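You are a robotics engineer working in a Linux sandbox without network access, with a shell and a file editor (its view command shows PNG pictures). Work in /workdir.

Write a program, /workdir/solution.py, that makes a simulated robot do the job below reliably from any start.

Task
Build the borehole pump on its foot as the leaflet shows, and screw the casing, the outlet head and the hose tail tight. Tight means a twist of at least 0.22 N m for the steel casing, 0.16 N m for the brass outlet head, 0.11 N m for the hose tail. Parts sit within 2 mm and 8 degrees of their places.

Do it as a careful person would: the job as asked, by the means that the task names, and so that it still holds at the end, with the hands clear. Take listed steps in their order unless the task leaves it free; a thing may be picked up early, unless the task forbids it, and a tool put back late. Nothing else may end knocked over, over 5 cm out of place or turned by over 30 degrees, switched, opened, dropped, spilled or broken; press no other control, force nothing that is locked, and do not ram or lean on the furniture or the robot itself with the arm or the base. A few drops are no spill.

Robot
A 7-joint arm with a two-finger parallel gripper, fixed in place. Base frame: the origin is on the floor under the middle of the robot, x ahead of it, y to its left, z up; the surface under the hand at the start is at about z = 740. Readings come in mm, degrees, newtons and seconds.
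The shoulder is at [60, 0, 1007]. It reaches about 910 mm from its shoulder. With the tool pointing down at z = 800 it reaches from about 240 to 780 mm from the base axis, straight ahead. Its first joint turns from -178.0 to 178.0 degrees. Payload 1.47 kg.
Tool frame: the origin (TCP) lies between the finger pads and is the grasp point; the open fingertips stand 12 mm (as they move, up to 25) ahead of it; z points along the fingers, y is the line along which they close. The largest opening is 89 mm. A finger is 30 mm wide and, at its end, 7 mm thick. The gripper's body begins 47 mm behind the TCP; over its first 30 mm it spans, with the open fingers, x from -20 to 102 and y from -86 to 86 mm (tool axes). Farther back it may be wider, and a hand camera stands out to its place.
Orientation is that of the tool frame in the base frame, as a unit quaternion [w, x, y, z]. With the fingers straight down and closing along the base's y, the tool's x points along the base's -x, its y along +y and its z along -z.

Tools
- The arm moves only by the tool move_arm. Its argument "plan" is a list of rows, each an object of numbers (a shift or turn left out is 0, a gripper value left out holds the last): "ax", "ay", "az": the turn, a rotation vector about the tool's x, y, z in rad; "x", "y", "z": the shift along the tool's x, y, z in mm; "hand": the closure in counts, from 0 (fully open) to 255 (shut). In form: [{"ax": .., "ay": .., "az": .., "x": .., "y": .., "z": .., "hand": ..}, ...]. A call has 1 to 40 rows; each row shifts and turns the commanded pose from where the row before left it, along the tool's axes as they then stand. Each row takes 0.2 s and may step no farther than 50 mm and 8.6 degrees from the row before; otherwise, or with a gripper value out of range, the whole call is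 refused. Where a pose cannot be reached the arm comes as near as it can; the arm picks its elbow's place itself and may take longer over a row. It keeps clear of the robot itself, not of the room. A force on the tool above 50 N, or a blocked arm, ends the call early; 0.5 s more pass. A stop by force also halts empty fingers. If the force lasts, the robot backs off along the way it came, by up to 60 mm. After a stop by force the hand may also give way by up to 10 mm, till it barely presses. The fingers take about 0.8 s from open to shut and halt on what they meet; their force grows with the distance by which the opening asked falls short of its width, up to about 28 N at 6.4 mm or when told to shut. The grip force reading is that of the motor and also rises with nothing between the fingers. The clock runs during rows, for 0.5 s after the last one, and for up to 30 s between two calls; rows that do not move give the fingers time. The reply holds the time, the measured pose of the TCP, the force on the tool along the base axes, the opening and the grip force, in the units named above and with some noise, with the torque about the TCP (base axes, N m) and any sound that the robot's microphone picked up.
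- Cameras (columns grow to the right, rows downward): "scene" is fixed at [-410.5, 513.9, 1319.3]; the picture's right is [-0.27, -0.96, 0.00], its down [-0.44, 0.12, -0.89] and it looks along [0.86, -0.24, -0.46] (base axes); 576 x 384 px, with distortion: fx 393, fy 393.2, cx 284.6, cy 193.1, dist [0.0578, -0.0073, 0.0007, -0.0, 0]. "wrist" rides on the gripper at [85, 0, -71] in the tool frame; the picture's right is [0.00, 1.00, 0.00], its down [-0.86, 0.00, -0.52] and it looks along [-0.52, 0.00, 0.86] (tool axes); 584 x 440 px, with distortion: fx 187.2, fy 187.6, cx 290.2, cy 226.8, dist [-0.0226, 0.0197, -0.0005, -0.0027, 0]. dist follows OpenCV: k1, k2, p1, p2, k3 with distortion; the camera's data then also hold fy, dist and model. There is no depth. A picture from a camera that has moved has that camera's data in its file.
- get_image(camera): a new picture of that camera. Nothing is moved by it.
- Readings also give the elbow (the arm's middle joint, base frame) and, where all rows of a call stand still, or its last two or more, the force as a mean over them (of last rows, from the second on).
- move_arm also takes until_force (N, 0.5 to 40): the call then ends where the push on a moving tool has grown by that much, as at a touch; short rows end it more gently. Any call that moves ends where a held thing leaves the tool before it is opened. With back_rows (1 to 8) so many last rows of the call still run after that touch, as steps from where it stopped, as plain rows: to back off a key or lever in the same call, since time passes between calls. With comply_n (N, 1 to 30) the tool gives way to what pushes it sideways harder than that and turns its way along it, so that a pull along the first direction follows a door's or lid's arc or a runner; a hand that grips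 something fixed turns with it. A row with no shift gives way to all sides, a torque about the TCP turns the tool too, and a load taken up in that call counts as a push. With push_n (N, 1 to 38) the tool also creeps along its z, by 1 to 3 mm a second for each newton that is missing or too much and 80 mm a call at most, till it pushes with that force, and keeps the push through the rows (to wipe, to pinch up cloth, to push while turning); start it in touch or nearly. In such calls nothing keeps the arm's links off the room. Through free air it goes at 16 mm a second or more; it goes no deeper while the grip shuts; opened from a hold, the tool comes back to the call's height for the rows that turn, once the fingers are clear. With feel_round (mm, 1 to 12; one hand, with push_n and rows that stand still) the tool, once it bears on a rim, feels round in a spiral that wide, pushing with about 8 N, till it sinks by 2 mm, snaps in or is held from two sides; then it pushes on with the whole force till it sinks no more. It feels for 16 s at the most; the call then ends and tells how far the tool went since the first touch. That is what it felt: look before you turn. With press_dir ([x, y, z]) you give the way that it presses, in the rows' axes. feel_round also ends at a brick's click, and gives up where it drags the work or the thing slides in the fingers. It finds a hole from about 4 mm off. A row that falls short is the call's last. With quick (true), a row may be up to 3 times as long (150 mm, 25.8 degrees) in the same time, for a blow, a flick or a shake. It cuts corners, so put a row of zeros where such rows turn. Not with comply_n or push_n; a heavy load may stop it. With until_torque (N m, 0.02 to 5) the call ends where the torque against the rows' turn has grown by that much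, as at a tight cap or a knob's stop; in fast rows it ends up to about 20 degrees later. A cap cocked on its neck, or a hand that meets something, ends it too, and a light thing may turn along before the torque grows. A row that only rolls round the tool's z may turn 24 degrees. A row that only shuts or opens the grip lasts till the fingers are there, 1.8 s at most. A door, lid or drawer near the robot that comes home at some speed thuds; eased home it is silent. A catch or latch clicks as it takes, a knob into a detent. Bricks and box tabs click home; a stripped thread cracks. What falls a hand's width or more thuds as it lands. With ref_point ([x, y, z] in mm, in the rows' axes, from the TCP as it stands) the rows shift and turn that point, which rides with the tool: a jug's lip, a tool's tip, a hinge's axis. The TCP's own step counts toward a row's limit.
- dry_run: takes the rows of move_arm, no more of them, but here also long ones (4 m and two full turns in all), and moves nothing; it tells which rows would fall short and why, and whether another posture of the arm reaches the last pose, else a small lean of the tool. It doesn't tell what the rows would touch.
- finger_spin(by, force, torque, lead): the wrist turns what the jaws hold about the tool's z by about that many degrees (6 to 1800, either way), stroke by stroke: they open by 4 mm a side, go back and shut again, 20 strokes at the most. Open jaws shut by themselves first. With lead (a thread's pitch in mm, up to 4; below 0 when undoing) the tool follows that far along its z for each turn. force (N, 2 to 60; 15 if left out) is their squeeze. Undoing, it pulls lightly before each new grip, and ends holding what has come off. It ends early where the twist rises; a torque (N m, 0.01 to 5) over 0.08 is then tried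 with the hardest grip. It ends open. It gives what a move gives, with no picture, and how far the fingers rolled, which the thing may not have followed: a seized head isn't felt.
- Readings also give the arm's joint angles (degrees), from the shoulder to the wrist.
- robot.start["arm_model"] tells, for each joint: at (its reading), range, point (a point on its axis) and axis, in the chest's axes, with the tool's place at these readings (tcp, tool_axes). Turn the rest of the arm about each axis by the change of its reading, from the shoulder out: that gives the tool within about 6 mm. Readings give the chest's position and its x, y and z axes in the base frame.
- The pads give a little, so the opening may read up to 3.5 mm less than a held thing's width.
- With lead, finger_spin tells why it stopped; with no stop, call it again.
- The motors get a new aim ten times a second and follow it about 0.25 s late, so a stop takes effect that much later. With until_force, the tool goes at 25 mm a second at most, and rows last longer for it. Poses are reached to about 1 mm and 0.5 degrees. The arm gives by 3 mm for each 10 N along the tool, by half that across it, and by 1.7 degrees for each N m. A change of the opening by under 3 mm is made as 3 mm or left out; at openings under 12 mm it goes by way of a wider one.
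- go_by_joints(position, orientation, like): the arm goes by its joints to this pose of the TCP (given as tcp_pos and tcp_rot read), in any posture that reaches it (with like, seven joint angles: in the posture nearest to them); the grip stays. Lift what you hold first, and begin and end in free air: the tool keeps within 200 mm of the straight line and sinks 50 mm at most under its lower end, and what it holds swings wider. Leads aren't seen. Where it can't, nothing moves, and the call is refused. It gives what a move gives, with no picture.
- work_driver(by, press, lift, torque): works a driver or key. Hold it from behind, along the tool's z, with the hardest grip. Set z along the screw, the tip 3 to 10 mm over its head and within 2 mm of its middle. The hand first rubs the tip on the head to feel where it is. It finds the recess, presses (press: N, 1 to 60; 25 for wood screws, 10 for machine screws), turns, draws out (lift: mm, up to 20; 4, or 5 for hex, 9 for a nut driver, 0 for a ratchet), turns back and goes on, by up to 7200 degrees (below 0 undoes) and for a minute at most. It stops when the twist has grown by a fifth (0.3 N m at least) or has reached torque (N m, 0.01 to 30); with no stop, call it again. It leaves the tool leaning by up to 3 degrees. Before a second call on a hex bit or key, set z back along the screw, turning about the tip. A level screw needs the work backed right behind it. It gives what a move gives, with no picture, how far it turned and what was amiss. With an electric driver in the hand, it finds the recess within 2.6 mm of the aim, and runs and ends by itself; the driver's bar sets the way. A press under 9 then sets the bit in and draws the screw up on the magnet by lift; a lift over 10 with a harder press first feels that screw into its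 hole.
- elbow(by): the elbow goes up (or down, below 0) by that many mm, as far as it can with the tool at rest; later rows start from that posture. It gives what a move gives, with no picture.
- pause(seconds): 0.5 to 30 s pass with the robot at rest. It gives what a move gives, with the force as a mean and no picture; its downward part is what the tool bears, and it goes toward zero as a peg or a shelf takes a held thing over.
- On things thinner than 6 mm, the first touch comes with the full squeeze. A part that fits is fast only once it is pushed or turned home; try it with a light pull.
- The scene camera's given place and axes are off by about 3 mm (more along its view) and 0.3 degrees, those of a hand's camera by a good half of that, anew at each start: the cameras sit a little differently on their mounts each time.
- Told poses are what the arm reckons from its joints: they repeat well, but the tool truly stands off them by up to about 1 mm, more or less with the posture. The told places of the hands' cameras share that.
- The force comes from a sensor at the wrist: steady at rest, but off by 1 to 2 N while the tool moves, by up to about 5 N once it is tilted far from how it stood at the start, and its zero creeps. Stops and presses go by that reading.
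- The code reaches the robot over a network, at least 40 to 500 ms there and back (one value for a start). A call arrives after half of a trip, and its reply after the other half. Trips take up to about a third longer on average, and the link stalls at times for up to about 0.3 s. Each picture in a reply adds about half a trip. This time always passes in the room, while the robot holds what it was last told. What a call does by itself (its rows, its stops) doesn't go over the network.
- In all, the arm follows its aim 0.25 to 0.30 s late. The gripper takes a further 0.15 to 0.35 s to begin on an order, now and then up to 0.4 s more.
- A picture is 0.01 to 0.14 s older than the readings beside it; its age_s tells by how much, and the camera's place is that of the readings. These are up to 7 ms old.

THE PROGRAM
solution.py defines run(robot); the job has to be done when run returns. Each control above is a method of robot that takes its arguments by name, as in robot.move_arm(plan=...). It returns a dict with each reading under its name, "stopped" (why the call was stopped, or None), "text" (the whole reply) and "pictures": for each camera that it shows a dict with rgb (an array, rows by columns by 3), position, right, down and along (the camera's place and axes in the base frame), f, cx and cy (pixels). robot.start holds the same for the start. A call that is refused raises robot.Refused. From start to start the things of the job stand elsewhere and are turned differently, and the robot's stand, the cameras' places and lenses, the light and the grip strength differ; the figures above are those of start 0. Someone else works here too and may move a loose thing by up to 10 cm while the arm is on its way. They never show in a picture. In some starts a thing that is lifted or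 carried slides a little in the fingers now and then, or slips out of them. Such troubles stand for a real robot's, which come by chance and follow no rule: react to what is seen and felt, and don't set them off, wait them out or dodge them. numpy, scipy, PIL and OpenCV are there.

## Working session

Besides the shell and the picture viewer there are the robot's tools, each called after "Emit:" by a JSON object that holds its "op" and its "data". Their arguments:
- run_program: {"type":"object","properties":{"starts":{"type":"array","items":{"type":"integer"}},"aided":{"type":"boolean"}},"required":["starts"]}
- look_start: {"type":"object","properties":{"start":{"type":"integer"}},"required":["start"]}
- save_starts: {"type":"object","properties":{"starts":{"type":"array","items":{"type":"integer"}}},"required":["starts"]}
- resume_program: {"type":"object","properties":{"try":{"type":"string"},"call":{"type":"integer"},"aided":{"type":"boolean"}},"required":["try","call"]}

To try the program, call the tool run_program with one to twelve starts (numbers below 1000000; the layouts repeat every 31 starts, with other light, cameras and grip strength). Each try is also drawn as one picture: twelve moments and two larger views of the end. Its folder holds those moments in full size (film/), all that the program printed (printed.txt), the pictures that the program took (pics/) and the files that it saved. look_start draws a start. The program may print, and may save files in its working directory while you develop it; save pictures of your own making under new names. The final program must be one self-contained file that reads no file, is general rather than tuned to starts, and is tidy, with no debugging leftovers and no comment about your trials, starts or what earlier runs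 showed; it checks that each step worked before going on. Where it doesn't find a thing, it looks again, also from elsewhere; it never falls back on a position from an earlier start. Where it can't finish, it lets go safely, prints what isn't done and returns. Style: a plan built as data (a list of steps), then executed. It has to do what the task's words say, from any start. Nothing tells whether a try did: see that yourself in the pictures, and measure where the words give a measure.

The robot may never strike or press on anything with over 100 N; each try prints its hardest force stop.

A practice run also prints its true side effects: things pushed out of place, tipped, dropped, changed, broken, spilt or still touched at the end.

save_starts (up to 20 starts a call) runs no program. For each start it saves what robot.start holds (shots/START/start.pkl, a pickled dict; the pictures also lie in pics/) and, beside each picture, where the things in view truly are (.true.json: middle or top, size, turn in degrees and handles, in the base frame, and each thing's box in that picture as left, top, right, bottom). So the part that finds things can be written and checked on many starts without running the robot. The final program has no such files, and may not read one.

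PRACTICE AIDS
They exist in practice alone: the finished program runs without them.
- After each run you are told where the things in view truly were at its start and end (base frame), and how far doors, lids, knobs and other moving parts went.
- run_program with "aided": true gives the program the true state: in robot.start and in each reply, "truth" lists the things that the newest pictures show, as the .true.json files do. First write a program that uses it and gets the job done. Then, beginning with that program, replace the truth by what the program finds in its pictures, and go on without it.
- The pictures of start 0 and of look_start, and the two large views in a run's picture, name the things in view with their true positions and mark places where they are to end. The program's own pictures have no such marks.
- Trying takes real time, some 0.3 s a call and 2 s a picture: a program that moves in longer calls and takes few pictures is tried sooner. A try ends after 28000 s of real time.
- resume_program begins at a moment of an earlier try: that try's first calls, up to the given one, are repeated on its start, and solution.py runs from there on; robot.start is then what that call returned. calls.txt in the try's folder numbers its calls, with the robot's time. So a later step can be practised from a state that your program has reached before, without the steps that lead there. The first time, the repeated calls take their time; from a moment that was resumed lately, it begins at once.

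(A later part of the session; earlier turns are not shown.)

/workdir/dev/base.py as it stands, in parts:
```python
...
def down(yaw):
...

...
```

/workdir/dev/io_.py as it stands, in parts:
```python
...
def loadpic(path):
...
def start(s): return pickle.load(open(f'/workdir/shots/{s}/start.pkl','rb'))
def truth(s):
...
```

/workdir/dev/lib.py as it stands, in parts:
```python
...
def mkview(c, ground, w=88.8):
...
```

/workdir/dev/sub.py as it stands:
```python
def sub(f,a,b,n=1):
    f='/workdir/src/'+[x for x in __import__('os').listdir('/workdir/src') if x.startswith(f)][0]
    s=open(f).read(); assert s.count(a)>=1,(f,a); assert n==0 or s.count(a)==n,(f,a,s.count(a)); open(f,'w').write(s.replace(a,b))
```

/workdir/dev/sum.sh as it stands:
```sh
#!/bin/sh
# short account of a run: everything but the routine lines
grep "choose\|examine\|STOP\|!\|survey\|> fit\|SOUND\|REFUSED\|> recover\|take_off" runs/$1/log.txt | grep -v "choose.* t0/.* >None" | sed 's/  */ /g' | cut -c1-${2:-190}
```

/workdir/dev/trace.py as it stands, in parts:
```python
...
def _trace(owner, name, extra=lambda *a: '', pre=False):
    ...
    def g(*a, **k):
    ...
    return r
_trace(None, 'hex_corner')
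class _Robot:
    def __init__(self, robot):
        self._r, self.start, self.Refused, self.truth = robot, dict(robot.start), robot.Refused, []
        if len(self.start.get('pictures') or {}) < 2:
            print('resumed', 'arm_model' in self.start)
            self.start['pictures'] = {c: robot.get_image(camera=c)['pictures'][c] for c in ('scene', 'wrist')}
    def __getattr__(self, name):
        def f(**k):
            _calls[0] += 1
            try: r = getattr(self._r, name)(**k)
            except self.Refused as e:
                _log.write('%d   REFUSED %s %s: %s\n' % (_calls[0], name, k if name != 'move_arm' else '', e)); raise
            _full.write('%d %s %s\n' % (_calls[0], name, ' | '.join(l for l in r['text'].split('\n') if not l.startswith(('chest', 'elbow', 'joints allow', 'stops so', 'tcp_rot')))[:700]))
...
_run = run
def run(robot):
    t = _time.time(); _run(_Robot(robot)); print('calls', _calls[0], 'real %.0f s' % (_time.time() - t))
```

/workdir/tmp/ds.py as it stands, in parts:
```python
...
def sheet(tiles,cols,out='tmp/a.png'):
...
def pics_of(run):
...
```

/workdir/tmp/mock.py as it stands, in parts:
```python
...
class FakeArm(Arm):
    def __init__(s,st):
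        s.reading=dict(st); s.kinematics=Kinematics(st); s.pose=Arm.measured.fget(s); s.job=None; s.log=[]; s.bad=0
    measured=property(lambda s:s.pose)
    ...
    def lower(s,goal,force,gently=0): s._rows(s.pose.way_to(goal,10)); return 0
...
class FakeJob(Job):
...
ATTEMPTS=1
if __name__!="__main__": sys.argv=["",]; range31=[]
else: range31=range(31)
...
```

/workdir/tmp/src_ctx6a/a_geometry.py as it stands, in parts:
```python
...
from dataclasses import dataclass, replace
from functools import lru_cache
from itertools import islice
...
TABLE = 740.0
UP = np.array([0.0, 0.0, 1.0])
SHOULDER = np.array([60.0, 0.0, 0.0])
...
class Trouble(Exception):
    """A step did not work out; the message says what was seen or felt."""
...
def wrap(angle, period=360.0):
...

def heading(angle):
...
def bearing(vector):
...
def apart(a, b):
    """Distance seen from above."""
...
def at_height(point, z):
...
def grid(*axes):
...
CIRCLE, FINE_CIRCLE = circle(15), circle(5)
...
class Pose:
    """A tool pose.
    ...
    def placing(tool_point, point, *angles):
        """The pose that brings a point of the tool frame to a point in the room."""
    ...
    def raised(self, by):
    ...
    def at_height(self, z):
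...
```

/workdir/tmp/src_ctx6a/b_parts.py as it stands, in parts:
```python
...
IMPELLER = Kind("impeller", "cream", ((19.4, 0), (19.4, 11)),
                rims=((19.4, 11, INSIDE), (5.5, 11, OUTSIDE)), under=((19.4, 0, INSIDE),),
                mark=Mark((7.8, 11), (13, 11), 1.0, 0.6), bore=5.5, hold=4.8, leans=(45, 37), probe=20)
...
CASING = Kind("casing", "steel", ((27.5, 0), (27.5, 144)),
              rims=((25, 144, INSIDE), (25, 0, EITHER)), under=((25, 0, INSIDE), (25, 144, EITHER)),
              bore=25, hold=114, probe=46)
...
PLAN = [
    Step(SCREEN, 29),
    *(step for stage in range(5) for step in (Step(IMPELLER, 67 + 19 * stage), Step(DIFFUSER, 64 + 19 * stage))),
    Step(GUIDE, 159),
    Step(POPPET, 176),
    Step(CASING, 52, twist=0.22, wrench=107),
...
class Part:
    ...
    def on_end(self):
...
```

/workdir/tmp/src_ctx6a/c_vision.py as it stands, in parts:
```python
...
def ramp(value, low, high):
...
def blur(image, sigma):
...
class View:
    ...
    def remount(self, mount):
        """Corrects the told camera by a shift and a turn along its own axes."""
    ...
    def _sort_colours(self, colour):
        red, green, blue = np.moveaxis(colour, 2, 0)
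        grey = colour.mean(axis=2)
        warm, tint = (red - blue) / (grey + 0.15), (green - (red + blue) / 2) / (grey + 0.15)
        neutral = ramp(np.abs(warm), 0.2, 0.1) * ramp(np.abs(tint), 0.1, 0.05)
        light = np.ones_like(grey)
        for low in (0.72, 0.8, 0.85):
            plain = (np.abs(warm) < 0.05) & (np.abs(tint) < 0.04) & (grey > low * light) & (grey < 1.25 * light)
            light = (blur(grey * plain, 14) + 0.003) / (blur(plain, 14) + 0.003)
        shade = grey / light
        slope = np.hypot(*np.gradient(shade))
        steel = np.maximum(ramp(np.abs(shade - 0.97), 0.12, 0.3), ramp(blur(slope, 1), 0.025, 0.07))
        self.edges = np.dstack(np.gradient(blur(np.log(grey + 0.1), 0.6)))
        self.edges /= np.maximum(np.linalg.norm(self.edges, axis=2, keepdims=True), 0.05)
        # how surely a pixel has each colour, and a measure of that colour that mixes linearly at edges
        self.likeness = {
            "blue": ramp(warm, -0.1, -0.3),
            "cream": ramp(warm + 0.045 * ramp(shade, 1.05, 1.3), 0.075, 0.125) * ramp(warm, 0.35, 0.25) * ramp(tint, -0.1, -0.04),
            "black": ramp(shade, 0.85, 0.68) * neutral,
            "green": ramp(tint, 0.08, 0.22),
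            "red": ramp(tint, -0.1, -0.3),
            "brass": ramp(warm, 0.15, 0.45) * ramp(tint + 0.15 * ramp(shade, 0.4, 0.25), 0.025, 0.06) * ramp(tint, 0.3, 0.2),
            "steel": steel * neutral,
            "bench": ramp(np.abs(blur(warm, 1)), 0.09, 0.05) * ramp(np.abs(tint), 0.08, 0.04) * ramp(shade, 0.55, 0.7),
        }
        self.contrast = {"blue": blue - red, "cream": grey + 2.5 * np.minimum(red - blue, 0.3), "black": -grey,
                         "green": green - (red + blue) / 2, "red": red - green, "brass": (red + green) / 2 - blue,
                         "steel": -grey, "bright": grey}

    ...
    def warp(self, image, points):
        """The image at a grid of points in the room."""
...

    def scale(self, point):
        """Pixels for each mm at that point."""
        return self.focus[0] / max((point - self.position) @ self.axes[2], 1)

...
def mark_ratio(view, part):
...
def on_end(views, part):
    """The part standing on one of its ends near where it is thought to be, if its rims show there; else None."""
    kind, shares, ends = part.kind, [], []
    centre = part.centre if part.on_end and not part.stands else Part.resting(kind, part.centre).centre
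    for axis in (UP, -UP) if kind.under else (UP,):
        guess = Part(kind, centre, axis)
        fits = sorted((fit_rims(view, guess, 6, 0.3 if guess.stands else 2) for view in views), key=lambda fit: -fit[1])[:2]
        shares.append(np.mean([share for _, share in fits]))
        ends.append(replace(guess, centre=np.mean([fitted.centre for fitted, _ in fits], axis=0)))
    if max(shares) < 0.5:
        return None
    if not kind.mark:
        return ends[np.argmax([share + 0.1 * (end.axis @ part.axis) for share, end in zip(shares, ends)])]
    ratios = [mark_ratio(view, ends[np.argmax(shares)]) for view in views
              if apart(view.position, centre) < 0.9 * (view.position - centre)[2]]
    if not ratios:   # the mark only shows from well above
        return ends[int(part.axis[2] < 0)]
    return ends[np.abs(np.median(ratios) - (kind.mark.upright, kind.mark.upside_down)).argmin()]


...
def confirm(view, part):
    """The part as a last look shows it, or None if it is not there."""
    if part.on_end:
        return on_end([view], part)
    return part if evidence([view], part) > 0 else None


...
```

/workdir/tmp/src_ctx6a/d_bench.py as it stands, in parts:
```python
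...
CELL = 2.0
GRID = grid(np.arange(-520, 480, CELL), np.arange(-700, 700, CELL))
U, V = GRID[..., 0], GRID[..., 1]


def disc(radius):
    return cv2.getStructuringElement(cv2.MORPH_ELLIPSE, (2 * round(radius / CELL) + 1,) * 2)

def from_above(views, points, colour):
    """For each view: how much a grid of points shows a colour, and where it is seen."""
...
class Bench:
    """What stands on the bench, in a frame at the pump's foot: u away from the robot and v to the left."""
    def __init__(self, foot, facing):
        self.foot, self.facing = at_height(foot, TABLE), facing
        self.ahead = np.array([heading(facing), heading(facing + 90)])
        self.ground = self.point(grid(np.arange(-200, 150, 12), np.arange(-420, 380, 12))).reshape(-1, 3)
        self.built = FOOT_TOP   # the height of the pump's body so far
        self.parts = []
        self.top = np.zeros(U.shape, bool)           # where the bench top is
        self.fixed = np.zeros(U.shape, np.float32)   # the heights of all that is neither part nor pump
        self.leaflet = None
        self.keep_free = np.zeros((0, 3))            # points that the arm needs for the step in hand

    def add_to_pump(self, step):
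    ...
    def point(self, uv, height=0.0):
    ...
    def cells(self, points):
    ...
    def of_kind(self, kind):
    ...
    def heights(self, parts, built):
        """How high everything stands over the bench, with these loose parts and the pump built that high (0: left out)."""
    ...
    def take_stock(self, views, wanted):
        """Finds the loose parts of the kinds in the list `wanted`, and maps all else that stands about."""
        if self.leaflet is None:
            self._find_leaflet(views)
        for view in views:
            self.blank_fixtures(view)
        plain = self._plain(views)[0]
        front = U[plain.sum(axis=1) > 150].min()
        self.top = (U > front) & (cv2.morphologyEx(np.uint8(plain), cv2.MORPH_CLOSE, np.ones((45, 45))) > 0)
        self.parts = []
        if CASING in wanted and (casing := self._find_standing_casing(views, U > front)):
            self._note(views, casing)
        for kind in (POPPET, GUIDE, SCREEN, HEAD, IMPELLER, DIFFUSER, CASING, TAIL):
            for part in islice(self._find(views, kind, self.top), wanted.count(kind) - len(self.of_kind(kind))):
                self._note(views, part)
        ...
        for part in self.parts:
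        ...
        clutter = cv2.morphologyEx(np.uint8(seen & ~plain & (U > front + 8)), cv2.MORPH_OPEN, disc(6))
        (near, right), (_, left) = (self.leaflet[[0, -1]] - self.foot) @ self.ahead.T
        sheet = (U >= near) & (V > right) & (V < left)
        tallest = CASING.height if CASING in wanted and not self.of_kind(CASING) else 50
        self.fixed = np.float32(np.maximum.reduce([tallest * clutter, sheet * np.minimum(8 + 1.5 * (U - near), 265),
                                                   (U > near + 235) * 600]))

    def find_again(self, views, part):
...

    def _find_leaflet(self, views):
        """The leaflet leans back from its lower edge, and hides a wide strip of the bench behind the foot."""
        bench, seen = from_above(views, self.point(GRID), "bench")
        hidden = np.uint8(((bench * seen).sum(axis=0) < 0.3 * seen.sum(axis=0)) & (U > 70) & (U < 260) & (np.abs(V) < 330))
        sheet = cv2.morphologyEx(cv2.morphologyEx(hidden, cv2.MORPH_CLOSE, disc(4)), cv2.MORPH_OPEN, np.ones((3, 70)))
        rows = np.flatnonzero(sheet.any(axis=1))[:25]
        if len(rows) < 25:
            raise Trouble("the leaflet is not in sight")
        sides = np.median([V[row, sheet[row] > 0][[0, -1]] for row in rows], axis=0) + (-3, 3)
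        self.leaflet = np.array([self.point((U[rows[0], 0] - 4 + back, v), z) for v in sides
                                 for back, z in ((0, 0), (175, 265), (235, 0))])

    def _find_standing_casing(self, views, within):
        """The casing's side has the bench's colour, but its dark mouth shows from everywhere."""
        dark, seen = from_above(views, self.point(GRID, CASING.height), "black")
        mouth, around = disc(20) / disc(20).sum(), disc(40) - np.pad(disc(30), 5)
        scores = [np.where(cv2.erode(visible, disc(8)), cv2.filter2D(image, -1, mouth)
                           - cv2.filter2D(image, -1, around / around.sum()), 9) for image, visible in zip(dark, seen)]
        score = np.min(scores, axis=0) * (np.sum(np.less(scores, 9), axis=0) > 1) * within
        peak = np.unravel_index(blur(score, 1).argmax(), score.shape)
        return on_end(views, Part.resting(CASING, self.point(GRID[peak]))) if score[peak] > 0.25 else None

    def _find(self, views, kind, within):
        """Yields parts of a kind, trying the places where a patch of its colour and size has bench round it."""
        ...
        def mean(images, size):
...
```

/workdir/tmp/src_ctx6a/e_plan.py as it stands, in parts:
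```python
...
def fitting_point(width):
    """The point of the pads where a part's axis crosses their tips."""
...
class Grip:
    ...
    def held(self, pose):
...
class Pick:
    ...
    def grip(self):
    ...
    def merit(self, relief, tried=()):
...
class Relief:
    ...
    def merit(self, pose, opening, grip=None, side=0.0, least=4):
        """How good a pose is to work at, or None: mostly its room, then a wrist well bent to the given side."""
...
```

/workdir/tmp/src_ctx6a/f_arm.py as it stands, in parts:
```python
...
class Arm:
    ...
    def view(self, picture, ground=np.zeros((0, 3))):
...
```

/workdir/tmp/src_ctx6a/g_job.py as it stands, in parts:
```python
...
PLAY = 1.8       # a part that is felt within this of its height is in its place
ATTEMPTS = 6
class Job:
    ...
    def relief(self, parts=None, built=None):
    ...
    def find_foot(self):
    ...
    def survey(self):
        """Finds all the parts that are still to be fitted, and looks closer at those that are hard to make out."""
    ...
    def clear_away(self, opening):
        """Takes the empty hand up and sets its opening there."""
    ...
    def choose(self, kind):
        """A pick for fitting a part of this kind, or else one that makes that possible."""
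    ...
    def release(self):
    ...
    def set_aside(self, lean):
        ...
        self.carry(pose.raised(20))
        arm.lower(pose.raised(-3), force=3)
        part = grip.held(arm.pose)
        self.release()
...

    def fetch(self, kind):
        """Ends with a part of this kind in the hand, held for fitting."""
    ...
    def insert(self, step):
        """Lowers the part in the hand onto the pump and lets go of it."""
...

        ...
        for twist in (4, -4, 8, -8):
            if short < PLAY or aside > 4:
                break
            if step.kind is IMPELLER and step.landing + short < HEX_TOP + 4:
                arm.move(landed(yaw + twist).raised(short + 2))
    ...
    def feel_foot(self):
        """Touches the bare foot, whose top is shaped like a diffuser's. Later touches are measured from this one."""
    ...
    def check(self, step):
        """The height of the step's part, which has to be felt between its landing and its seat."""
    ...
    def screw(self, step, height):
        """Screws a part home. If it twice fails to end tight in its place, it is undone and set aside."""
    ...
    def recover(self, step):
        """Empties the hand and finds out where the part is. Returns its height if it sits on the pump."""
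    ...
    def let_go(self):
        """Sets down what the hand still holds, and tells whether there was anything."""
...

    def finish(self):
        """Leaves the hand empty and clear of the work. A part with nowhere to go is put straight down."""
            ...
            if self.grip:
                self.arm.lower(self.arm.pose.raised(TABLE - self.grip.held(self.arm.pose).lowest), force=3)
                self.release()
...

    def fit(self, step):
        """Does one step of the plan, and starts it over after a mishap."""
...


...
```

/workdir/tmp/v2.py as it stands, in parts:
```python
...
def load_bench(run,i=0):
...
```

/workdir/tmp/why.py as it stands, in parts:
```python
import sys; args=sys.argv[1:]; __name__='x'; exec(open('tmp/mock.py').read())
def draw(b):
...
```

```bash
cd /workdir; python - <<'E'
exec(open('dev/sub.py').read())
sub('g','''        arm.lower(pose.raised(-3), force=3)
        part = grip.held(arm.pose)''','''        if arm.lower(pose.raised(-6), force=4) > 10:   # too early for the bench: the reading may have wavered
            arm.lower(pose.raised(-6), force=6)
        part = grip.held(arm.pose)''')
sub('g','''self.grip.held(self.arm.pose).lowest), force=3)''','''self.grip.held(self.arm.pose).lowest), force=6)''')
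sub('g','''            if short < PLAY or aside > 4:
                break
''','''            if short < (2 * PLAY if step.kind is IMPELLER else PLAY) or aside > 4:
                break
''')
sub('c','''    def scale(self, point):''','''    def is_over(self, point):
        return apart(self.position, point) < 0.9 * (self.position - point)[2]

    def scale(self, point):''')
sub('c','''    ratios = [mark_ratio(view, ends[np.argmax(shares)]) for view in views
              if apart(view.position, centre) < 0.9 * (view.position - centre)[2]]
''','''    ratios = [mark_ratio(view, ends[np.argmax(shares)]) for view in views if view.is_over(centre)]
''')
sub('c','''    if part.on_end:
        return on_end([view], part)
''','''    if part.on_end and view.is_over(part.centre + part.kind.height / 2 * UP):
        return on_end([view], part)
''')
E
cat > tmp/mc.py <<'E'
# Monte Carlo: a part is shifted by 50-100 mm just before it is taken; can the planner still get it?
import sys; args=sys.argv[1:]; sys.argv=['']
_m=__name__; __name__='x'; exec(open('tmp/mock.py').read()); __name__=_m
import copy
def bench_for(l):
    fs=[f for f in sorted(glob.glob('runs/03[6-9]_*/bench*.pkl')+glob.glob('runs/04*/bench*.pkl')) if int(f.split('start')[1].split('/')[0])%31==l]
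    return fs[-1][5:].split('/')[0] if fs else None
def job_for(l):
    j=FakeJob.__new__(FakeJob); j.arm=FakeArm(start(l)); j.todo=list(PLAN); j.grip=None; j.tried=[]; j.zero=0; j.corner=0
    j.bench=load_bench(bench_for(l)); return j
def ok_place(b,p,q):
    others=[o for o in b.parts if o is not p]; h=b.heights(others,b.built)
    ring=at_height(q,TABLE)+np.vstack([r*FINE_CIRCLE for r in (0,p.kind.radius/2,p.kind.radius+8)])
    c=b.cells(ring); return (h[c]==0).all() and b.top[c].all() and apart(q,(0,0))<900
if __name__=='__main__':
  rng=np.random.default_rng(1); fails=[]
  for l in map(int,args):
    if not bench_for(l): continue
    j=job_for(l); n=bad=0; out=[]
    for st in PLAN:
        if not j.bench.of_kind(st.kind): continue
        try: pick=j.choose(st.kind)
        except Trouble: break
        p=pick.part
        for k in range(3):
            for _ in range(50):
                q=p.centre+rng.uniform(50,100)*heading(rng.uniform(0,360))
                if ok_place(j.bench,p,q): break
            else: continue
            n+=1; moved=replace(p,centre=q)
            if j.relief([o for o in j.bench.parts if o is not p]).merit(Pose.placing(fitting_point(40),q,bearing(q-SHOULDER)+60,45),60): continue
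            j2=copy.copy(j); j2.bench=copy.copy(j.bench); j2.arm=copy.copy(j.arm); j2.arm.log=[]; j2.tried=[]; j2.bench.parts=[moved if o is p else o for o in j.bench.parts]
            j2.bench.parts=[o for o in j2.bench.parts if o is moved or o.kind is not p.kind]
            try: j2.fetch(p.kind)
            except Trouble as e:
                bad+=1; uv=(q-j.bench.foot)@j.bench.ahead.T
                out.append('%s r%.0f uv%s leaf%s %s'%(p.kind.name.split()[-1],apart(q,SHOULDER),uv.round(),((j.bench.leaflet[[0,3]]-j.bench.foot)@j.bench.ahead.T).round().ravel()[[0,1,3]],str(e)[:22]))
                fails.append((l,j.bench.built,[(o.kind.name,o.centre,o.axis) for o in j2.bench.parts],moved.kind.name,q))
        try: j.fit(st)
        except Trouble: break
    print(l,n,bad,'\n   '.join(['']+out),flush=True)
  pickle.dump(fails,open('tmp/fails%s.pkl'%args[0],'wb'))
E
export OMP_NUM_THREADS=1 OPENBLAS_NUM_THREADS=1; (timeout 560 python tmp/mc.py $(seq 0 2 30) > tmp/m0.txt 2>&1 & timeout 560 python tmp/mc.py $(seq 1 2 29) > tmp/m1.txt 2>&1; wait); cat tmp/m0.txt tmp/m1.txt | cut -c1-200
```

```text
0 48 0 
2 48 0 
4 48 0 
Traceback (most recent call last):
  File "/workdir/tmp/mc.py", line 34, in <module>
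    try: j2.fetch(p.kind)
         ~~~~~~~~^^^^^^^^
  File "/workdir/src/g_job.py", line 208, in fetch
    if self.take(pick):
       ~~~~~~~~~^^^^^^
  File "<string>", line 31, in take
  File "/workdir/src/f_arm.py", line 122, in cruise
    self.move(goal)
    ~~~~~~~~~^^^^^^
  File "/workdir/src/f_arm.py", line 59, in move
    self.reading = self.robot.elbow(by=100)
                   ^^^^^^^^^^
AttributeError: 'FakeArm' object has no attribute 'robot'
Traceback (most recent call last):
  File "/workdir/tmp/mc.py", line 34, in <module>
    try: j2.fetch(p.kind)
         ~~~~~~~~^^^^^^^^
  File "/workdir/src/g_job.py", line 208, in fetch
    if self.take(pick):
       ~~~~~~~~~^^^^^^
  File "<string>", line 31, in take
  File "/workdir/src/f_arm.py", line 122, in cruise
    self.move(goal)
    ~~~~~~~~~^^^^^^
  File "/workdir/src/f_arm.py", line 59, in move
    self.reading = self.robot.elbow(by=100)
                   ^^^^^^^^^^
AttributeError: 'FakeArm' object has no attribute 'robot'
```

```bash
cd /workdir; sed -i "s/s.reading=dict(st); /s.reading=dict(st); s.reading['joint angles']=[0]*7; /" tmp/mock.py; export OMP_NUM_THREADS=1 OPENBLAS_NUM_THREADS=1; (timeout 575 python tmp/mc.py $(seq 6 2 30) > tmp/m0.txt 2>&1 & timeout 575 python tmp/mc.py $(seq 1 2 29) > tmp/m1.txt 2>&1; wait); cat tmp/m0.txt tmp/m1.txt | cut -c1-200
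```

```text
6 48 1 
   impeller r805 uv[198. 387.] leaf[ 180. -211.   23.] the hand cannot get at
8 48 1 
   impeller r855 uv[208. 251.] leaf[ 168. -213.  219.] the hand cannot get at
10 48 0 
12 48 0 
14 48 0 
16 48 0 
18 48 0 
20 48 0 
22 48 0 
24 48 0 
26 48 0 
28 48 0 
1 48 0 
3 48 0 
5 48 0 
7 48 0 
9 48 0 
11 48 0 
13 48 0 
15 48 0 
17 48 0 
19 48 0 
21 48 0 
23 48 0 
25 48 0 
```

```bash
cd /workdir; cat > tmp/lf.py <<'E'
_m=__name__; __name__='x'; import sys; sys.argv=['']; exec(open('tmp/mc.py').read()); __name__=_m
for l in range(31):
    b=Bench(B[str(l)][0],B[str(l)][1]); t=[t for t in truth(l) if 'leaflet' in t['name']]
    r=bench_for(l); lb=load_bench(r) if r else None
    print(l,*[('uv',((np.array(x['centre'])-b.foot)@b.ahead.T).round(),'turn %.0f'%wrap(x['yaw']+90-b.facing,180),x['size']) for x in t[:1]], ((lb.leaflet[[0,3]]-lb.foot)@lb.ahead.T).round().ravel()[[0,1,3]] if lb else '')
E
python tmp/lf.py
```

```text
0 [ 148. -219.  211.]
1 [ 168. -211.  219.]
2 [ 170. -211.  219.]
3 [ 168. -211.  219.]
4 [ 172. -211.  215.]
5 [ 158. -215.  213.]
6 [ 180. -211.   23.]
7 [ 154. -209.  221.]
8 [ 168. -213.  219.]
9 [ 168. -161.  263.]
10 [ 150. -189.  239.]
11 [ 172. -213.  219.]
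12 [ 174. -213.  217.]
13 [ 160. -275.  153.]
14 [ 168. -211.  221.]
15 [ 142. -223.  209.]
16 [ 160. -231.  201.]
17 [ 160. -243.  187.]
18 [ 168. -211.  221.]
19 [ 166. -209.  223.]
20 [ 158. -213.  219.]
21 [ 156. -187.  251.]
22 [ 148. -289.  139.]
23 [ 162. -213.  217.]
24 [ 164. -201.  233.]
25 [ 162. -233.  199.]
26 [ 170. -213.  221.]
27 
28 [ 170. -211.  217.]
29 
30 
```

View /workdir/runs/037_start99/film.png

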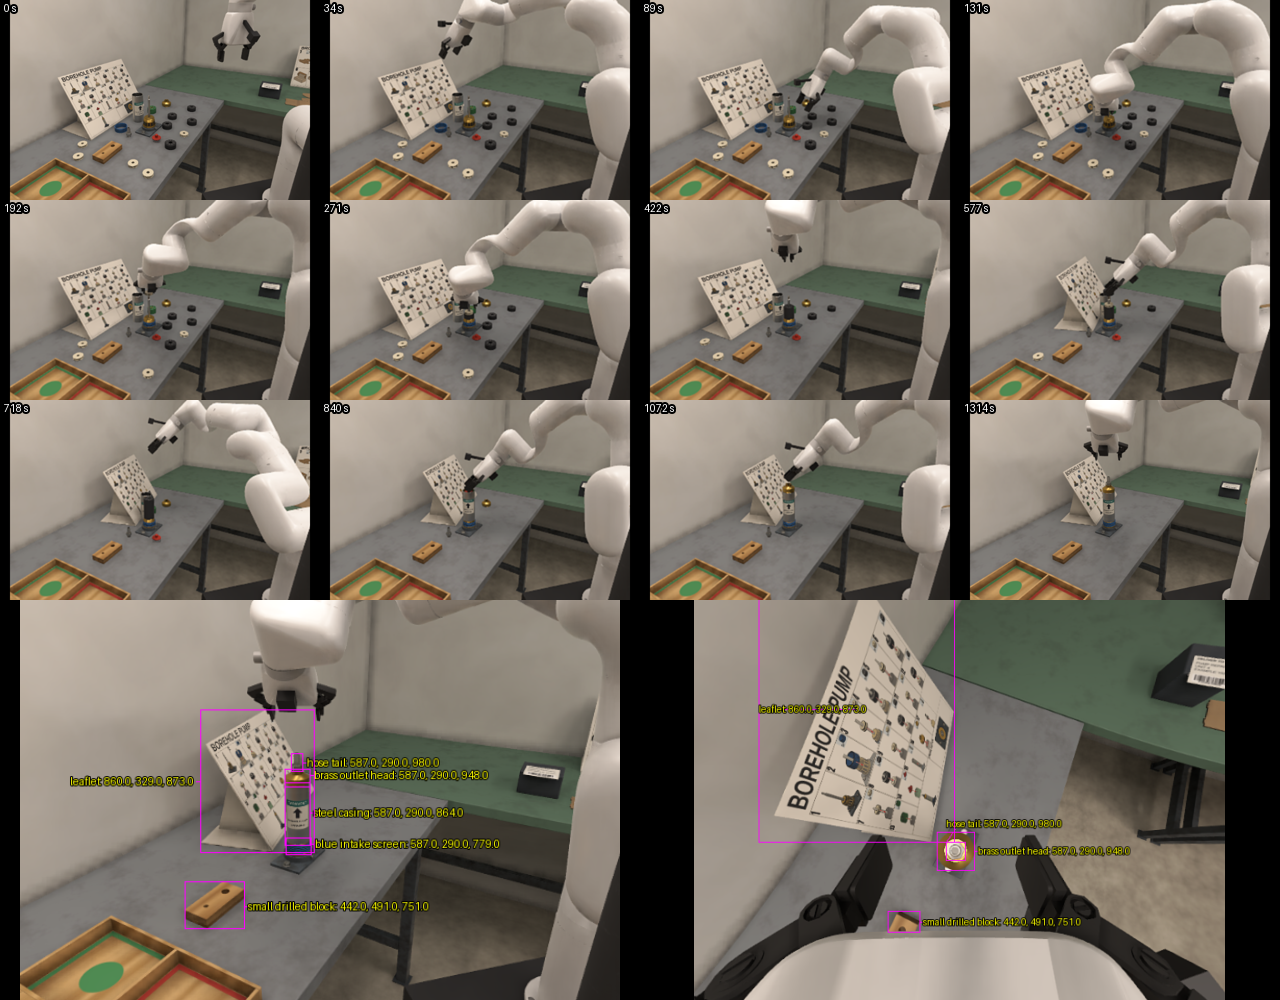

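```bash
cd /workdir; python - <<'E'
import json,glob
for l in (6,13,22,9,27,29,30,0):
    for f in glob.glob(f'shots/{l}/pics/*.true.json'):
        for t in json.load(open(f))['things']:
            if not any(k in t['name'] for k in ('impeller','diffuser','screen','guide','poppet','casing','head','tail')): print(l,f[-15:-10],t['name'],t.get('centre'),t.get('yaw'),t.get('size'))
E
```

```text
(no output)
```

```bash
cd /workdir; cat > tmp/lf2.py <<'E'
exec(open('tmp/ds.py').read())
def survey_views(run,b):
    P=pics_of(run); first=int([l for l in open(f'runs/{run}/log.txt') if 'find_foot() ->' in l][0].split()[0])
    cs=[c for c in sorted(P) if c>first][:7]
    return [mkview(loadpic(P[c]),b.ground).remount(b.mount) for c in cs],[P[c] for c in cs]
if __name__=='__main__':
  tiles=[]
  for run in sys.argv[1:]:
    b=load_bench(run); VV,fs=survey_views(run,b)
    bench,seen=from_above(VV,b.point(GRID),'bench')
    share=(bench*seen).sum(0)/(seen.sum(0)+1e-3)
    tiles.append(cv2.cvtColor(np.uint8(255*share[::-1,::-1])[:300,100:600],cv2.COLOR_GRAY2BGR))
    tiles.append(cv2.resize(cv2.imread(fs[1]),(500,377))[:300])
    tiles.append(cv2.resize(cv2.cvtColor(np.uint8(255*VV[1].likeness['bench']),cv2.COLOR_GRAY2BGR),(500,377))[:300])
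  sheet(tiles,3)
E
python tmp/lf2.py 037_start99 037_start95 038_start145; dev/sum.sh 037_start99 150 | grep -v "examine(poppet\|examine(tail" | sed -n 1,26p; grep -h "leant\|forearm" runs/037_start99/full.txt | cut -c1-50 | head
```

```text
73 survey() -> None 16 parts ()
79 > fit (intake screen@29)
98 > fit (impeller@67)
117 > fit (diffuser@64)
134 > fit (impeller@86)
151 > fit (diffuser@83)
168 > fit (impeller@105)
185 > fit (diffuser@102)
203 > fit (impeller@124)
212 ! close_on: Trouble('the fingers did not close on the impeller')
212 > recover (impeller@124)
279 survey() -> None 9 parts ()
297 > fit (diffuser@121)
315 > fit (impeller@143)
315 choose(impeller) -> impeller[448.2 604. 745.5] t0/0 P[447.4 606.8 769.1] y107 l15.0 r54 >15.0 
344 examine(impeller[652.1 146.3 745.6] t0/-77) -> impeller[651.2 145.3 745.5] t0/0 [('impeller', [652.0, 146.0, 746.0], 40.0, 0)]
362 > fit (diffuser@140)
383 > fit (shaft guide@159)
400 > fit (poppet@176)
417 > fit (casing@52)
440 examine(casing[688.8 324.1 812. ] t0/0) -> casing[684.1 281.5 812. ] t0/0 []
465 STOP finger_spin the twist at the wrist rose to the torque asked for
467 STOP move_arm stopped in row 3: the torque grew by the amount asked; the commanded pose is now the measured one
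474 > fit (outlet head@190.5)
484 STOP move_arm stopped in row 5: the held thing left the tool; the commanded pose is now the measured one
484 ! carry: Trouble('stopped in row 5: the held thing left the tool; the commanded pose is now the measured one')
```

View /workdir/tmp/a.png

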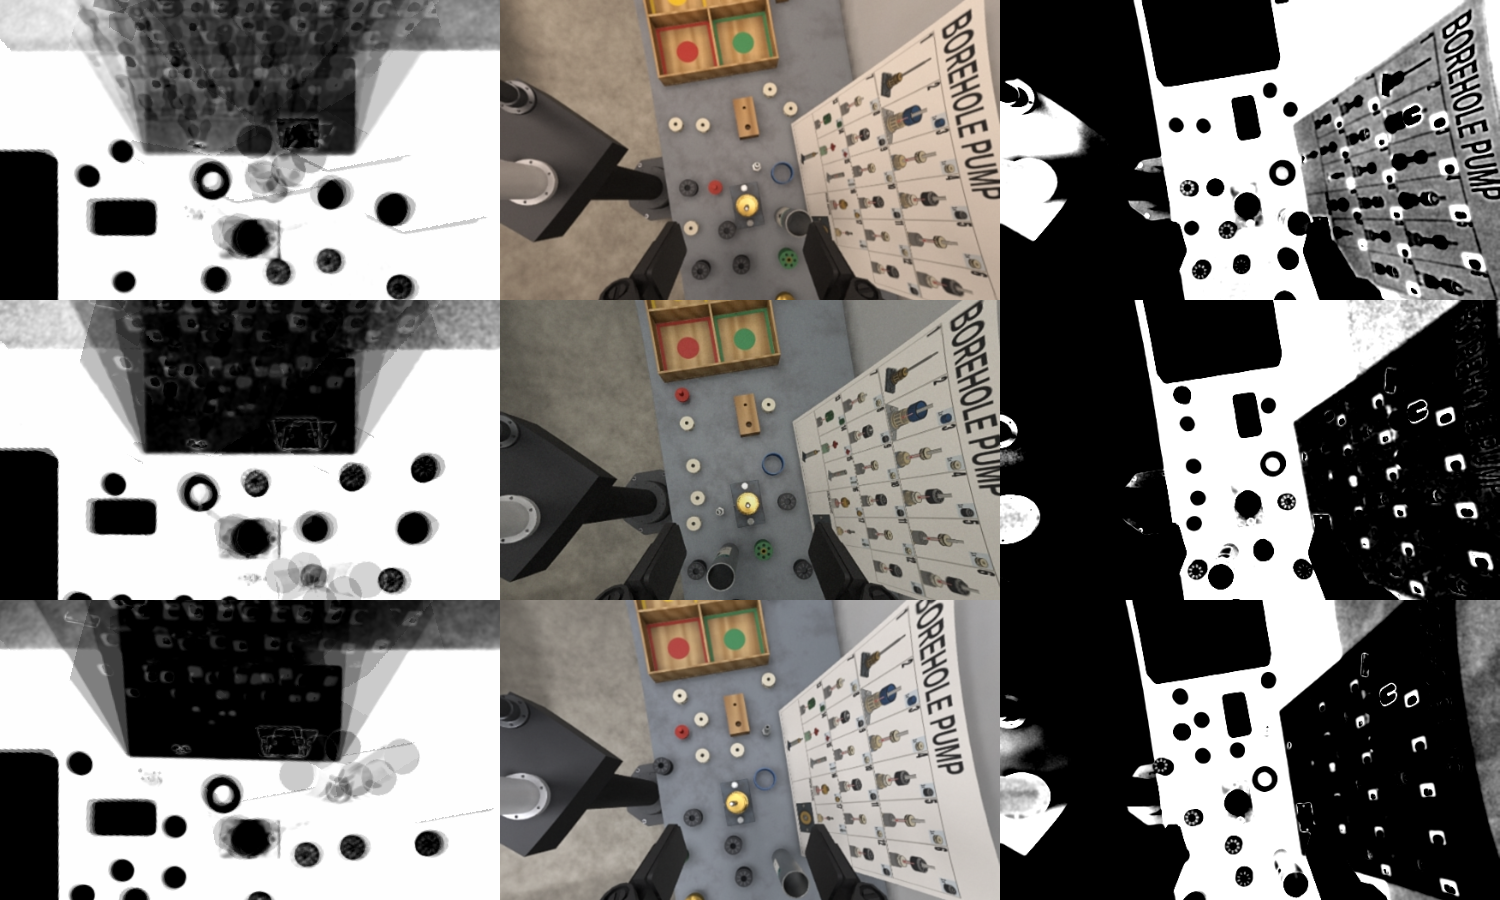

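```bash
cd /workdir; cat > tmp/lf3.py <<'E'
_m=__name__; __name__='x'; exec(open('tmp/lf2.py').read()); __name__=_m
for d in sorted(glob.glob('runs/03[678]*')):
    run=d[5:]; b=load_bench(run); VV,fs=survey_views(run,b)
    pts=b.point(GRID); (near,right),(_,left)=(b.leaflet[[0,-1]]-b.foot)@b.ahead.T
    if left-right<400: left=right+430
    seen=np.array([v.warp(v.clear,pts)>0.99 for v in VV]); g=np.array([v.warp(v.contrast['bright'],pts) for v in VV]); bl=np.array([v.warp(v.likeness['bench'],pts) for v in VV])
    pap=(U>near+14)&(U<near+40)&(V>right+15)&(V<left-15); ben=(U>near-40)&(U<near-5)&(V>right-40)&(V<left+40)
    allb=b.top&(b.fixed==0)
    print(run,'paper',np.percentile(g[seen&pap],[15,50,85]).round(2)*100,'benchlike %.2f'%bl[seen&pap].mean(),'front',np.percentile(g[seen&ben],[15,50,85])*100,'bench',np.percentile(g[seen&allb&(bl>.5)],[50,95,99])*100)
E
python tmp/lf3.py
```

```text
036_start77 paper [ 64. 152. 160.] benchlike 0.03 front [ 93.3 101.2 107.7] bench [ 99.3 113.  117.2]
036_start79 paper [ 65. 157. 165.] benchlike 0.04 front [ 90.4  96.  101.1] bench [ 99.  111.  114.7]
036_start80 paper [ 63. 152. 159.] benchlike 0.03 front [ 89.8  99.  106.4] bench [ 98.5 110.6 114.3]
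036_start82 paper [ 65. 154. 160.] benchlike 0.03 front [ 92.2 100.8 110.1] bench [ 98.4 113.7 118.9]
036_start86 paper [ 59. 149. 156.] benchlike 0.02 front [ 88.6  98.4 105.1] bench [ 98.6 110.1 113.7]
036_start90 paper [ 67. 153. 163.] benchlike 0.08 front [ 89.9 102.  110.2] bench [ 98.2 113.8 118. ]
037_start100 paper [ 59. 151. 159.] benchlike 0.04 front [ 91.8 102.5 111. ] bench [ 99.1 113.9 118. ]
037_start102 paper [ 64. 148. 153.] benchlike 0.09 front [ 93.2 100.5 105.2] bench [ 99.  110.  115.8]
037_start103 paper [ 66. 162. 168.] benchlike 0.04 front [ 82.8  95.8 104.6] bench [ 98.7 111.5 116.4]
037_start106 paper [ 70. 161. 173.] benchlike 0.05 front [ 83.6  94.1 102. ] bench [100.4 111.9 118.5]
037_start111 paper [ 59. 149. 155.] benchlike 0.03 front [ 87.8  96.8 103.6] bench [ 97.6 109.2 112.7]
037_start113 paper [ 63. 151. 158.] benchlike 0.03 front [ 89.7  98.9 104.4] bench [ 98.6 109.7 113.4]
037_start115 paper [ 48. 144. 154.] benchlike 0.02 front [ 81.7  96.1 104.2] bench [100.2 112.8 119.6]
037_start94 paper [ 61. 151. 159.] benchlike 0.04 front [ 93.7 103.1 110.7] bench [ 98.2 114.5 120.5]
037_start95 paper [ 60. 151. 158.] benchlike 0.04 front [ 86.8 101.2 110.2] bench [ 98.5 113.7 118.4]
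037_start96 paper [ 63. 147. 154.] benchlike 0.03 front [ 88.   97.8 103.4] bench [ 98.4 107.6 111.2]
037_start97 paper [ 63. 145. 154.] benchlike 0.07 front [ 86.8  99.3 107.6] bench [ 98.  111.  123.5]
037_start99 paper [ 60. 154. 166.] benchlike 0.20 front [ 77.3  97.2 115.1] bench [ 99.8 117.8 175.9]
038_start124 paper [ 67. 157. 166.] benchlike 0.03 front [ 86.7 101.1 107.5] bench [ 99.6 111.  114.9]
038_start129 paper [ 60. 151. 157.] benchlike 0.04 front [ 89.8 102.3 110.4] bench [ 99.4 112.9 117. ]
038_start132 paper [ 62. 154. 160.] benchlike 0.02 front [ 87.8  98.6 106.3] bench [ 99.  111.6 115.6]
038_start135 paper [ 46. 145. 159.] benchlike 0.06 front [ 73.5  92.9 107. ] bench [ 99.9 113.9 121.6]
038_start136 paper [ 47. 144. 161.] benchlike 0.05 front [ 72.9  93.1 105.9] bench [ 99.  112.4 117.8]
038_start138 paper [ 61. 149. 159.] benchlike 0.03 front [ 89.   97.2 103.4] bench [ 98.5 110.2 114.5]
038_start140 paper [ 70. 153. 162.] benchlike 0.03 front [ 93.5 101.9 107.9] bench [ 98.8 110.8 115.1]
038_start143 paper [ 63. 155. 161.] benchlike 0.04 front [ 92.9 101.2 107.6] bench [ 99.2 111.9 116.8]
038_start145 paper [ 51. 152. 160.] benchlike 0.03 front [ 72.1  94.1 102.6] bench [ 98.9 110.3 113.4]
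038_start147 paper [ 62. 147. 159.] benchlike 0.12 front [ 87.6 101.2 110.9] bench [ 98.3 114.2 121.1]
038_start149 paper [ 68. 153. 159.] benchlike 0.05 front [ 91.5 100.6 108.5] bench [ 99.5 111.4 115. ]
038_start150 paper [ 53. 150. 158.] benchlike 0.07 front [ 83.   96.8 107.6] bench [ 98.8 112.7 117.1]
```

```bash
cd /workdir; python - <<'E'
exec(open('dev/sub.py').read())
sub('c','''            "bench": ramp(np.abs(blur(warm, 1)), 0.09, 0.05) * ramp(np.abs(tint), 0.08, 0.04) * ramp(shade, 0.55, 0.7),
''','''            "bench": ramp(np.abs(blur(warm, 1)), 0.09, 0.05) * ramp(np.abs(tint), 0.08, 0.04)
                     * ramp(shade, 0.55, 0.7) * ramp(grey, 1.42, 1.3),
''')
s=open('src/d_bench.py').read()
a=s.index('    def _find_leaflet('); b=s.index('    def _find_standing_casing(')
s=s[:a]+'''    def _find_leaflet(self, views):
        """The leaflet leans back from its lower edge, and hides a wide strip of the bench behind the foot."""
        bench, seen = from_above(views, self.point(GRID), "bench")
        hidden = ((1 - bench) * seen).sum(axis=0) / (seen.sum(axis=0) + 0.01)
        patch, scores = grid(np.arange(-50, 51, CELL), np.arange(-250, 251, CELL), [0])[:, :, 0], []
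        for askew in ASKEW:
            back, side = patch @ heading(askew), np.abs(patch @ heading(askew + 90)) - LEAFLET_WIDTH / 2
            inside = (back > 0) & (back < 24) & (side < 0)
            outside = (np.abs(back) < 24) & (side < 24) & ~inside
            scores.append(cv2.filter2D(hidden, -1, inside / inside.sum() - outside / outside.sum()))
        scores = np.array(scores) * ((U > 60) & (U < 300) & (np.abs(V) < 200))
        if scores.max() < 0.35:
            raise Trouble("the leaflet is not in sight")
        askew, *cell = np.unravel_index(scores.argmax(), scores.shape)
        edge, way = self.point(GRID[tuple(cell)]), self.facing + ASKEW[askew]
        self.leaflet = np.array([edge + back * heading(way) + side * (LEAFLET_WIDTH / 2 + 3) * heading(way + 90) + z * UP
                                 for side in (-1, 1) for back, z in LEAFLET_PROFILE])
        back, side = np.moveaxis((self.point(GRID) - edge) @ np.transpose([heading(way), heading(way + 90)]), 2, 0)
        sheet = np.interp(back, *np.transpose(LEAFLET_PROFILE[:2])) + 8
        self.backdrop = np.maximum(sheet * ((back > -4) & (np.abs(side) < LEAFLET_WIDTH / 2 + 3)),
                                   600 * (U > GRID[tuple(cell)][0] + LEAFLET_PROFILE[-1][0]))

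'''+s[b:]
open('src/d_bench.py','w').write(s)
sub('d','''        (near, right), (_, left) = (self.leaflet[[0, -1]] - self.foot) @ self.ahead.T
        sheet = (U >= near) & (V > right) & (V < left)
        tallest = CASING.height if CASING in wanted and not self.of_kind(CASING) else 50
        self.fixed = np.float32(np.maximum.reduce([tallest * clutter, sheet * np.minimum(8 + 1.5 * (U - near), 265),
                                                   (U > near + 235) * 600]))
''','''        tallest = CASING.height if CASING in wanted and not self.of_kind(CASING) else 50
        self.fixed = np.float32(np.maximum(tallest * clutter, self.backdrop))
''')
sub('d','''        self.leaflet = None
''','''        self.leaflet = None                          # its corners
        self.backdrop = None                         # the heights of the leaflet and of the wall behind it
''')
sub('d','''U, V = GRID[..., 0], GRID[..., 1]
''','''U, V = GRID[..., 0], GRID[..., 1]
LEAFLET_WIDTH = 426.0
LEAFLET_PROFILE = ((-4, 0), (171, 265), (231, 0))   # from the side: (how far behind its lower edge, height)
ASKEW = range(-6, 7)                                # how far it may be turned against the foot
''')
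E
cat > tmp/lf4.py <<'E'
_m=__name__; __name__='x'; exec(open('tmp/lf2.py').read()); __name__=_m
for d in sorted(glob.glob('runs/03[678]*')):
    run=d[5:]; b=load_bench(run); VV,fs=survey_views(run,b); old=((b.leaflet[[0,3]]-b.foot)@b.ahead.T).round().ravel()
    t=time.time(); b._find_leaflet(VV); e=b.leaflet[[0,3]]; mid=e.mean(0); way=bearing(e[1]-e[0])-90
    print(run,old[[0,1,3]],'new',((e-b.foot)@b.ahead.T).round().ravel(),'middle',(mid+98*heading(way))[:2].round(),'%.0f'%(way-90),'%.1fs'%(time.time()-t))
E
python tmp/lf4.py
```

```text
036_start77 [ 142. -223.  209.] new [ 152. -226.  136.  206.] middle [586. 563.] -43 0.4s
036_start79 [ 160. -243.  187.] new [ 164. -248.  156.  184.] middle [720. 521.] -44 0.3s
036_start80 [ 168. -211.  219.] new [ 166. -214.  166.  218.] middle [632. 477.] -45 0.3s
036_start82 [ 158. -213.  219.] new [ 156. -216.  156.  216.] middle [ 774. -159.] -90 0.3s
036_start86 [ 164. -201.  233.] new [ 166. -204.  158.  228.] middle [725. 448.] -44 0.3s
036_start90 [ 170. -211.  217.] new [ 166. -214.  166.  218.] middle [ 884. -107.] -90 0.3s
037_start100 [ 154. -209.  221.] new [ 150. -212.  150.  220.] middle [617. 538.] -45 0.3s
037_start102 [ 168. -161.  263.] new [ 164. -166.  164.  266.] middle [630. 545.] -45 0.3s
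037_start103 [ 150. -189.  239.] new [ 136. -190.  152.  242.] middle [670. 549.] -47 0.3s
037_start106 [ 160. -275.  153.] new [ 156. -280.  164.  152.] middle [709. 462.] -46 0.3s
037_start111 [ 168. -211.  221.] new [ 164. -214.  164.  218.] middle [630. 476.] -45 0.3s
037_start113 [ 158. -213.  219.] new [ 156. -216.  156.  216.] middle [ 774. -160.] -90 0.3s
037_start115 [ 148. -289.  139.] new [ 150. -292.  142.  140.] middle [774. 376.] -44 0.3s
037_start94 [ 168. -211.  219.] new [ 164. -214.  164.  218.] middle [782.  43.] -90 0.3s
037_start95 [ 170. -211.  219.] new [ 166. -214.  166.  218.] middle [736. 585.] -45 0.3s
037_start96 [ 168. -211.  219.] new [ 164. -214.  164.  218.] middle [665. 512.] -45 0.3s
037_start97 [ 172. -211.  215.] new [ 166. -214.  166.  218.] middle [631. 478.] -45 0.3s
037_start99 [ 180. -211.   23.] new [ 166. -218.  166.  214.] middle [774. 474.] -45 0.3s
038_start124 [ 148. -219.  211.] new [ 150. -224.  142.  208.] middle [623. 458.] -44 0.3s
038_start129 [ 158. -215.  213.] new [ 152. -218.  160.  214.] middle [698. 466.] -46 0.3s
038_start132 [ 168. -213.  219.] new [ 166. -214.  166.  218.] middle [737. 585.] -45 0.3s
038_start135 [ 172. -213.  219.] new [ 166. -216.  166.  216.] middle [773. 406.] -45 0.3s
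038_start136 [ 174. -213.  217.] new [ 168. -216.  168.  216.] middle [670. 513.] -45 0.3s
038_start138 [ 168. -211.  221.] new [ 166. -214.  166.  218.] middle [701. 549.] -45 0.3s
038_start140 [ 160. -231.  201.] new [ 168. -234.  152.  198.] middle [676. 426.] -43 0.3s
038_start143 [ 166. -209.  223.] new [ 160. -210.  168.  222.] middle [735. 442.] -46 0.3s
038_start145 [ 156. -187.  251.] new [ 152. -184.  160.  248.] middle [710. 526.] -46 0.3s
038_start147 [ 162. -213.  217.] new [ 154. -210.  162.  222.] middle [825. 195.] -91 0.3s
038_start149 [ 162. -233.  199.] new [ 154. -232.  170.  200.] middle [749. 425.] -47 0.3s
038_start150 [ 170. -213.  221.] new [ 166. -212.  166.  220.] middle [700. 480.] -45 0.3s
```

```bash
cd /workdir; python - <<'E'
exec(open('dev/sub.py').read())
s=open('src/g_job.py').read()
a=s.index('    def fit(self')
s=s[:a]+'''    # ------------------------------------------------------------ the plan

    def prepare(self, again):
        """Finds the foot and the parts."""
        if again:
            self.clear_away(89)
        if self.bench is None:
            self.find_foot()
        self.survey()
        self.feel_foot()

    def fit(self, step, again):
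        """Does one step of the plan; after a mishap it first finds out how things stand."""
        height = self.recover(step) if again else None
        if height is None:
            self.fetch(step.kind)
            self.insert(step)
            height = self.check(step)
        if step.twist:
            self.screw(step, height)
        self.bench.add_to_pump(step)
        self.todo.remove(step)


def persist(name, action):
    """Starts an action over after each mishap. Tells whether it came to its end."""
    for attempt in range(ATTEMPTS):
        try:
            action(again=attempt > 0)
            return True
        except Exception as mishap:
            print(f"Trouble {name}: {mishap}")
    return False


def run(robot):
    job = Job(robot)
    actions = [("getting ready", job.prepare),
               *((f"fitting the {step.kind.name}", partial(job.fit, step)) for step in PLAN)]
    for name, action in actions:
        if not persist(name, action):
            break
    if not persist("clearing the hand", job.finish):
        print("The hand could not be cleared.")
    if job.todo:
        print(f"Not fitted: {', '.join(step.kind.name for step in job.todo)}.")
    else:
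        print("The pump is built, and its three threads are tight.")
'''
a=s.index('    def finish(self)'); b=s.index('    # ------------------------------------------------------------ the plan')
fin='''    def finish(self, again):
        """Leaves the hand empty and clear of the work. A part that cannot be set aside is put straight down."""
        if again and self.grip:
            self.arm.lower(self.arm.pose.raised(TABLE - self.grip.held(self.arm.pose).lowest), force=6)
            self.release()
        self.let_go()
        self.clear_away(89)

'''
s=s[:a]+s[b:]
a=s.index('\n\ndef persist(')
s=s[:a]+'\n'+fin.rstrip('\n')+'\n'+s[a:]
open('src/g_job.py','w').write(s)
sub('a','from functools import lru_cache','from functools import lru_cache, partial')
t=open('dev/trace.py').read()
t=t.replace("""    t = _time.time(); _run(_Robot(robot));""","""    t = _time.time(); _run(_Robot(robot));""")
t=t.replace("_trace(None, 'hex_corner')","""_trace(None, 'hex_corner')
_fl = Bench._find_leaflet
def _find_leaflet(self, views):
    _fl(self, views); e = self.leaflet[[0, 3]]; print('leaflet', (e.mean(0) + 98 * heading(bearing(e[1] - e[0]) - 90))[:2].round())
Bench._find_leaflet = _find_leaflet
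import traceback as _tb
_persist = persist
def persist(name, action):
    def traced(again):
        try: action(again=again)
        except Trouble: raise
        except Exception: print(_tb.format_exc()); raise
    return _persist(name, traced)""")
open('dev/trace.py','w').write(t)
m=open('tmp/mock.py').read().replace("j.fit(st)","j.fit(st,False)"); open('tmp/mock.py','w').write(m)
m=open('tmp/mc.py').read().replace("j.fit(st)","j.fit(st,False)"); open('tmp/mc.py','w').write(m)
E
sed -n '/def let_go/,$p' src/g_job.py; python tmp/mock.py 3; dev/build.sh dev/trace.py
```

```text
    def let_go(self):
        """Sets down what the hand still holds, and tells whether there was anything."""
        holding = bool(self.grip) and self.arm.opening > self.grip.width / 3
        if holding:
            self.arm.move(self.arm.pose.raised(20))
            self.set_aside(float(np.clip(self.grip.lean, LEANS[0], LEANS[-1])))
        self.grip = None
        return holding

    # ------------------------------------------------------------ the plan

    def prepare(self, again):
        """Finds the foot and the parts."""
        if again:
            self.clear_away(89)
        if self.bench is None:
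            self.find_foot()
        self.survey()
        self.feel_foot()

    def fit(self, step, again):
        """Does one step of the plan; after a mishap it first finds out how things stand."""
        height = self.recover(step) if again else None
        if height is None:
            self.fetch(step.kind)
            self.insert(step)
            height = self.check(step)
        if step.twist:
            self.screw(step, height)
        self.bench.add_to_pump(step)
        self.todo.remove(step)

    def finish(self, again):
        """Leaves the hand empty and clear of the work. A part that cannot be set aside is put straight down."""
        if again and self.grip:
            self.arm.lower(self.arm.pose.raised(TABLE - self.grip.held(self.arm.pose).lowest), force=6)
            self.release()
        self.let_go()
        self.clear_away(89)


def persist(name, action):
    """Starts an action over after each mishap. Tells whether it came to its end."""
    for attempt in range(ATTEMPTS):
        try:
            action(again=attempt > 0)
            return True
        except Exception as mishap:
            print(f"Trouble {name}: {mishap}")
    return False


def run(robot):
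    job = Job(robot)
    actions = [("getting ready", job.prepare),
               *((f"fitting the {step.kind.name}", partial(job.fit, step)) for step in PLAN)]
    for name, action in actions:
        if not persist(name, action):
            break
    if not persist("clearing the hand", job.finish):
        print("The hand could not be cleared.")
    if job.todo:
        print(f"Not fitted: {', '.join(step.kind.name for step in job.todo)}.")
    else:
        print("The pump is built, and its three threads are tight.")
3 16 14s 
1792 solution.py
```

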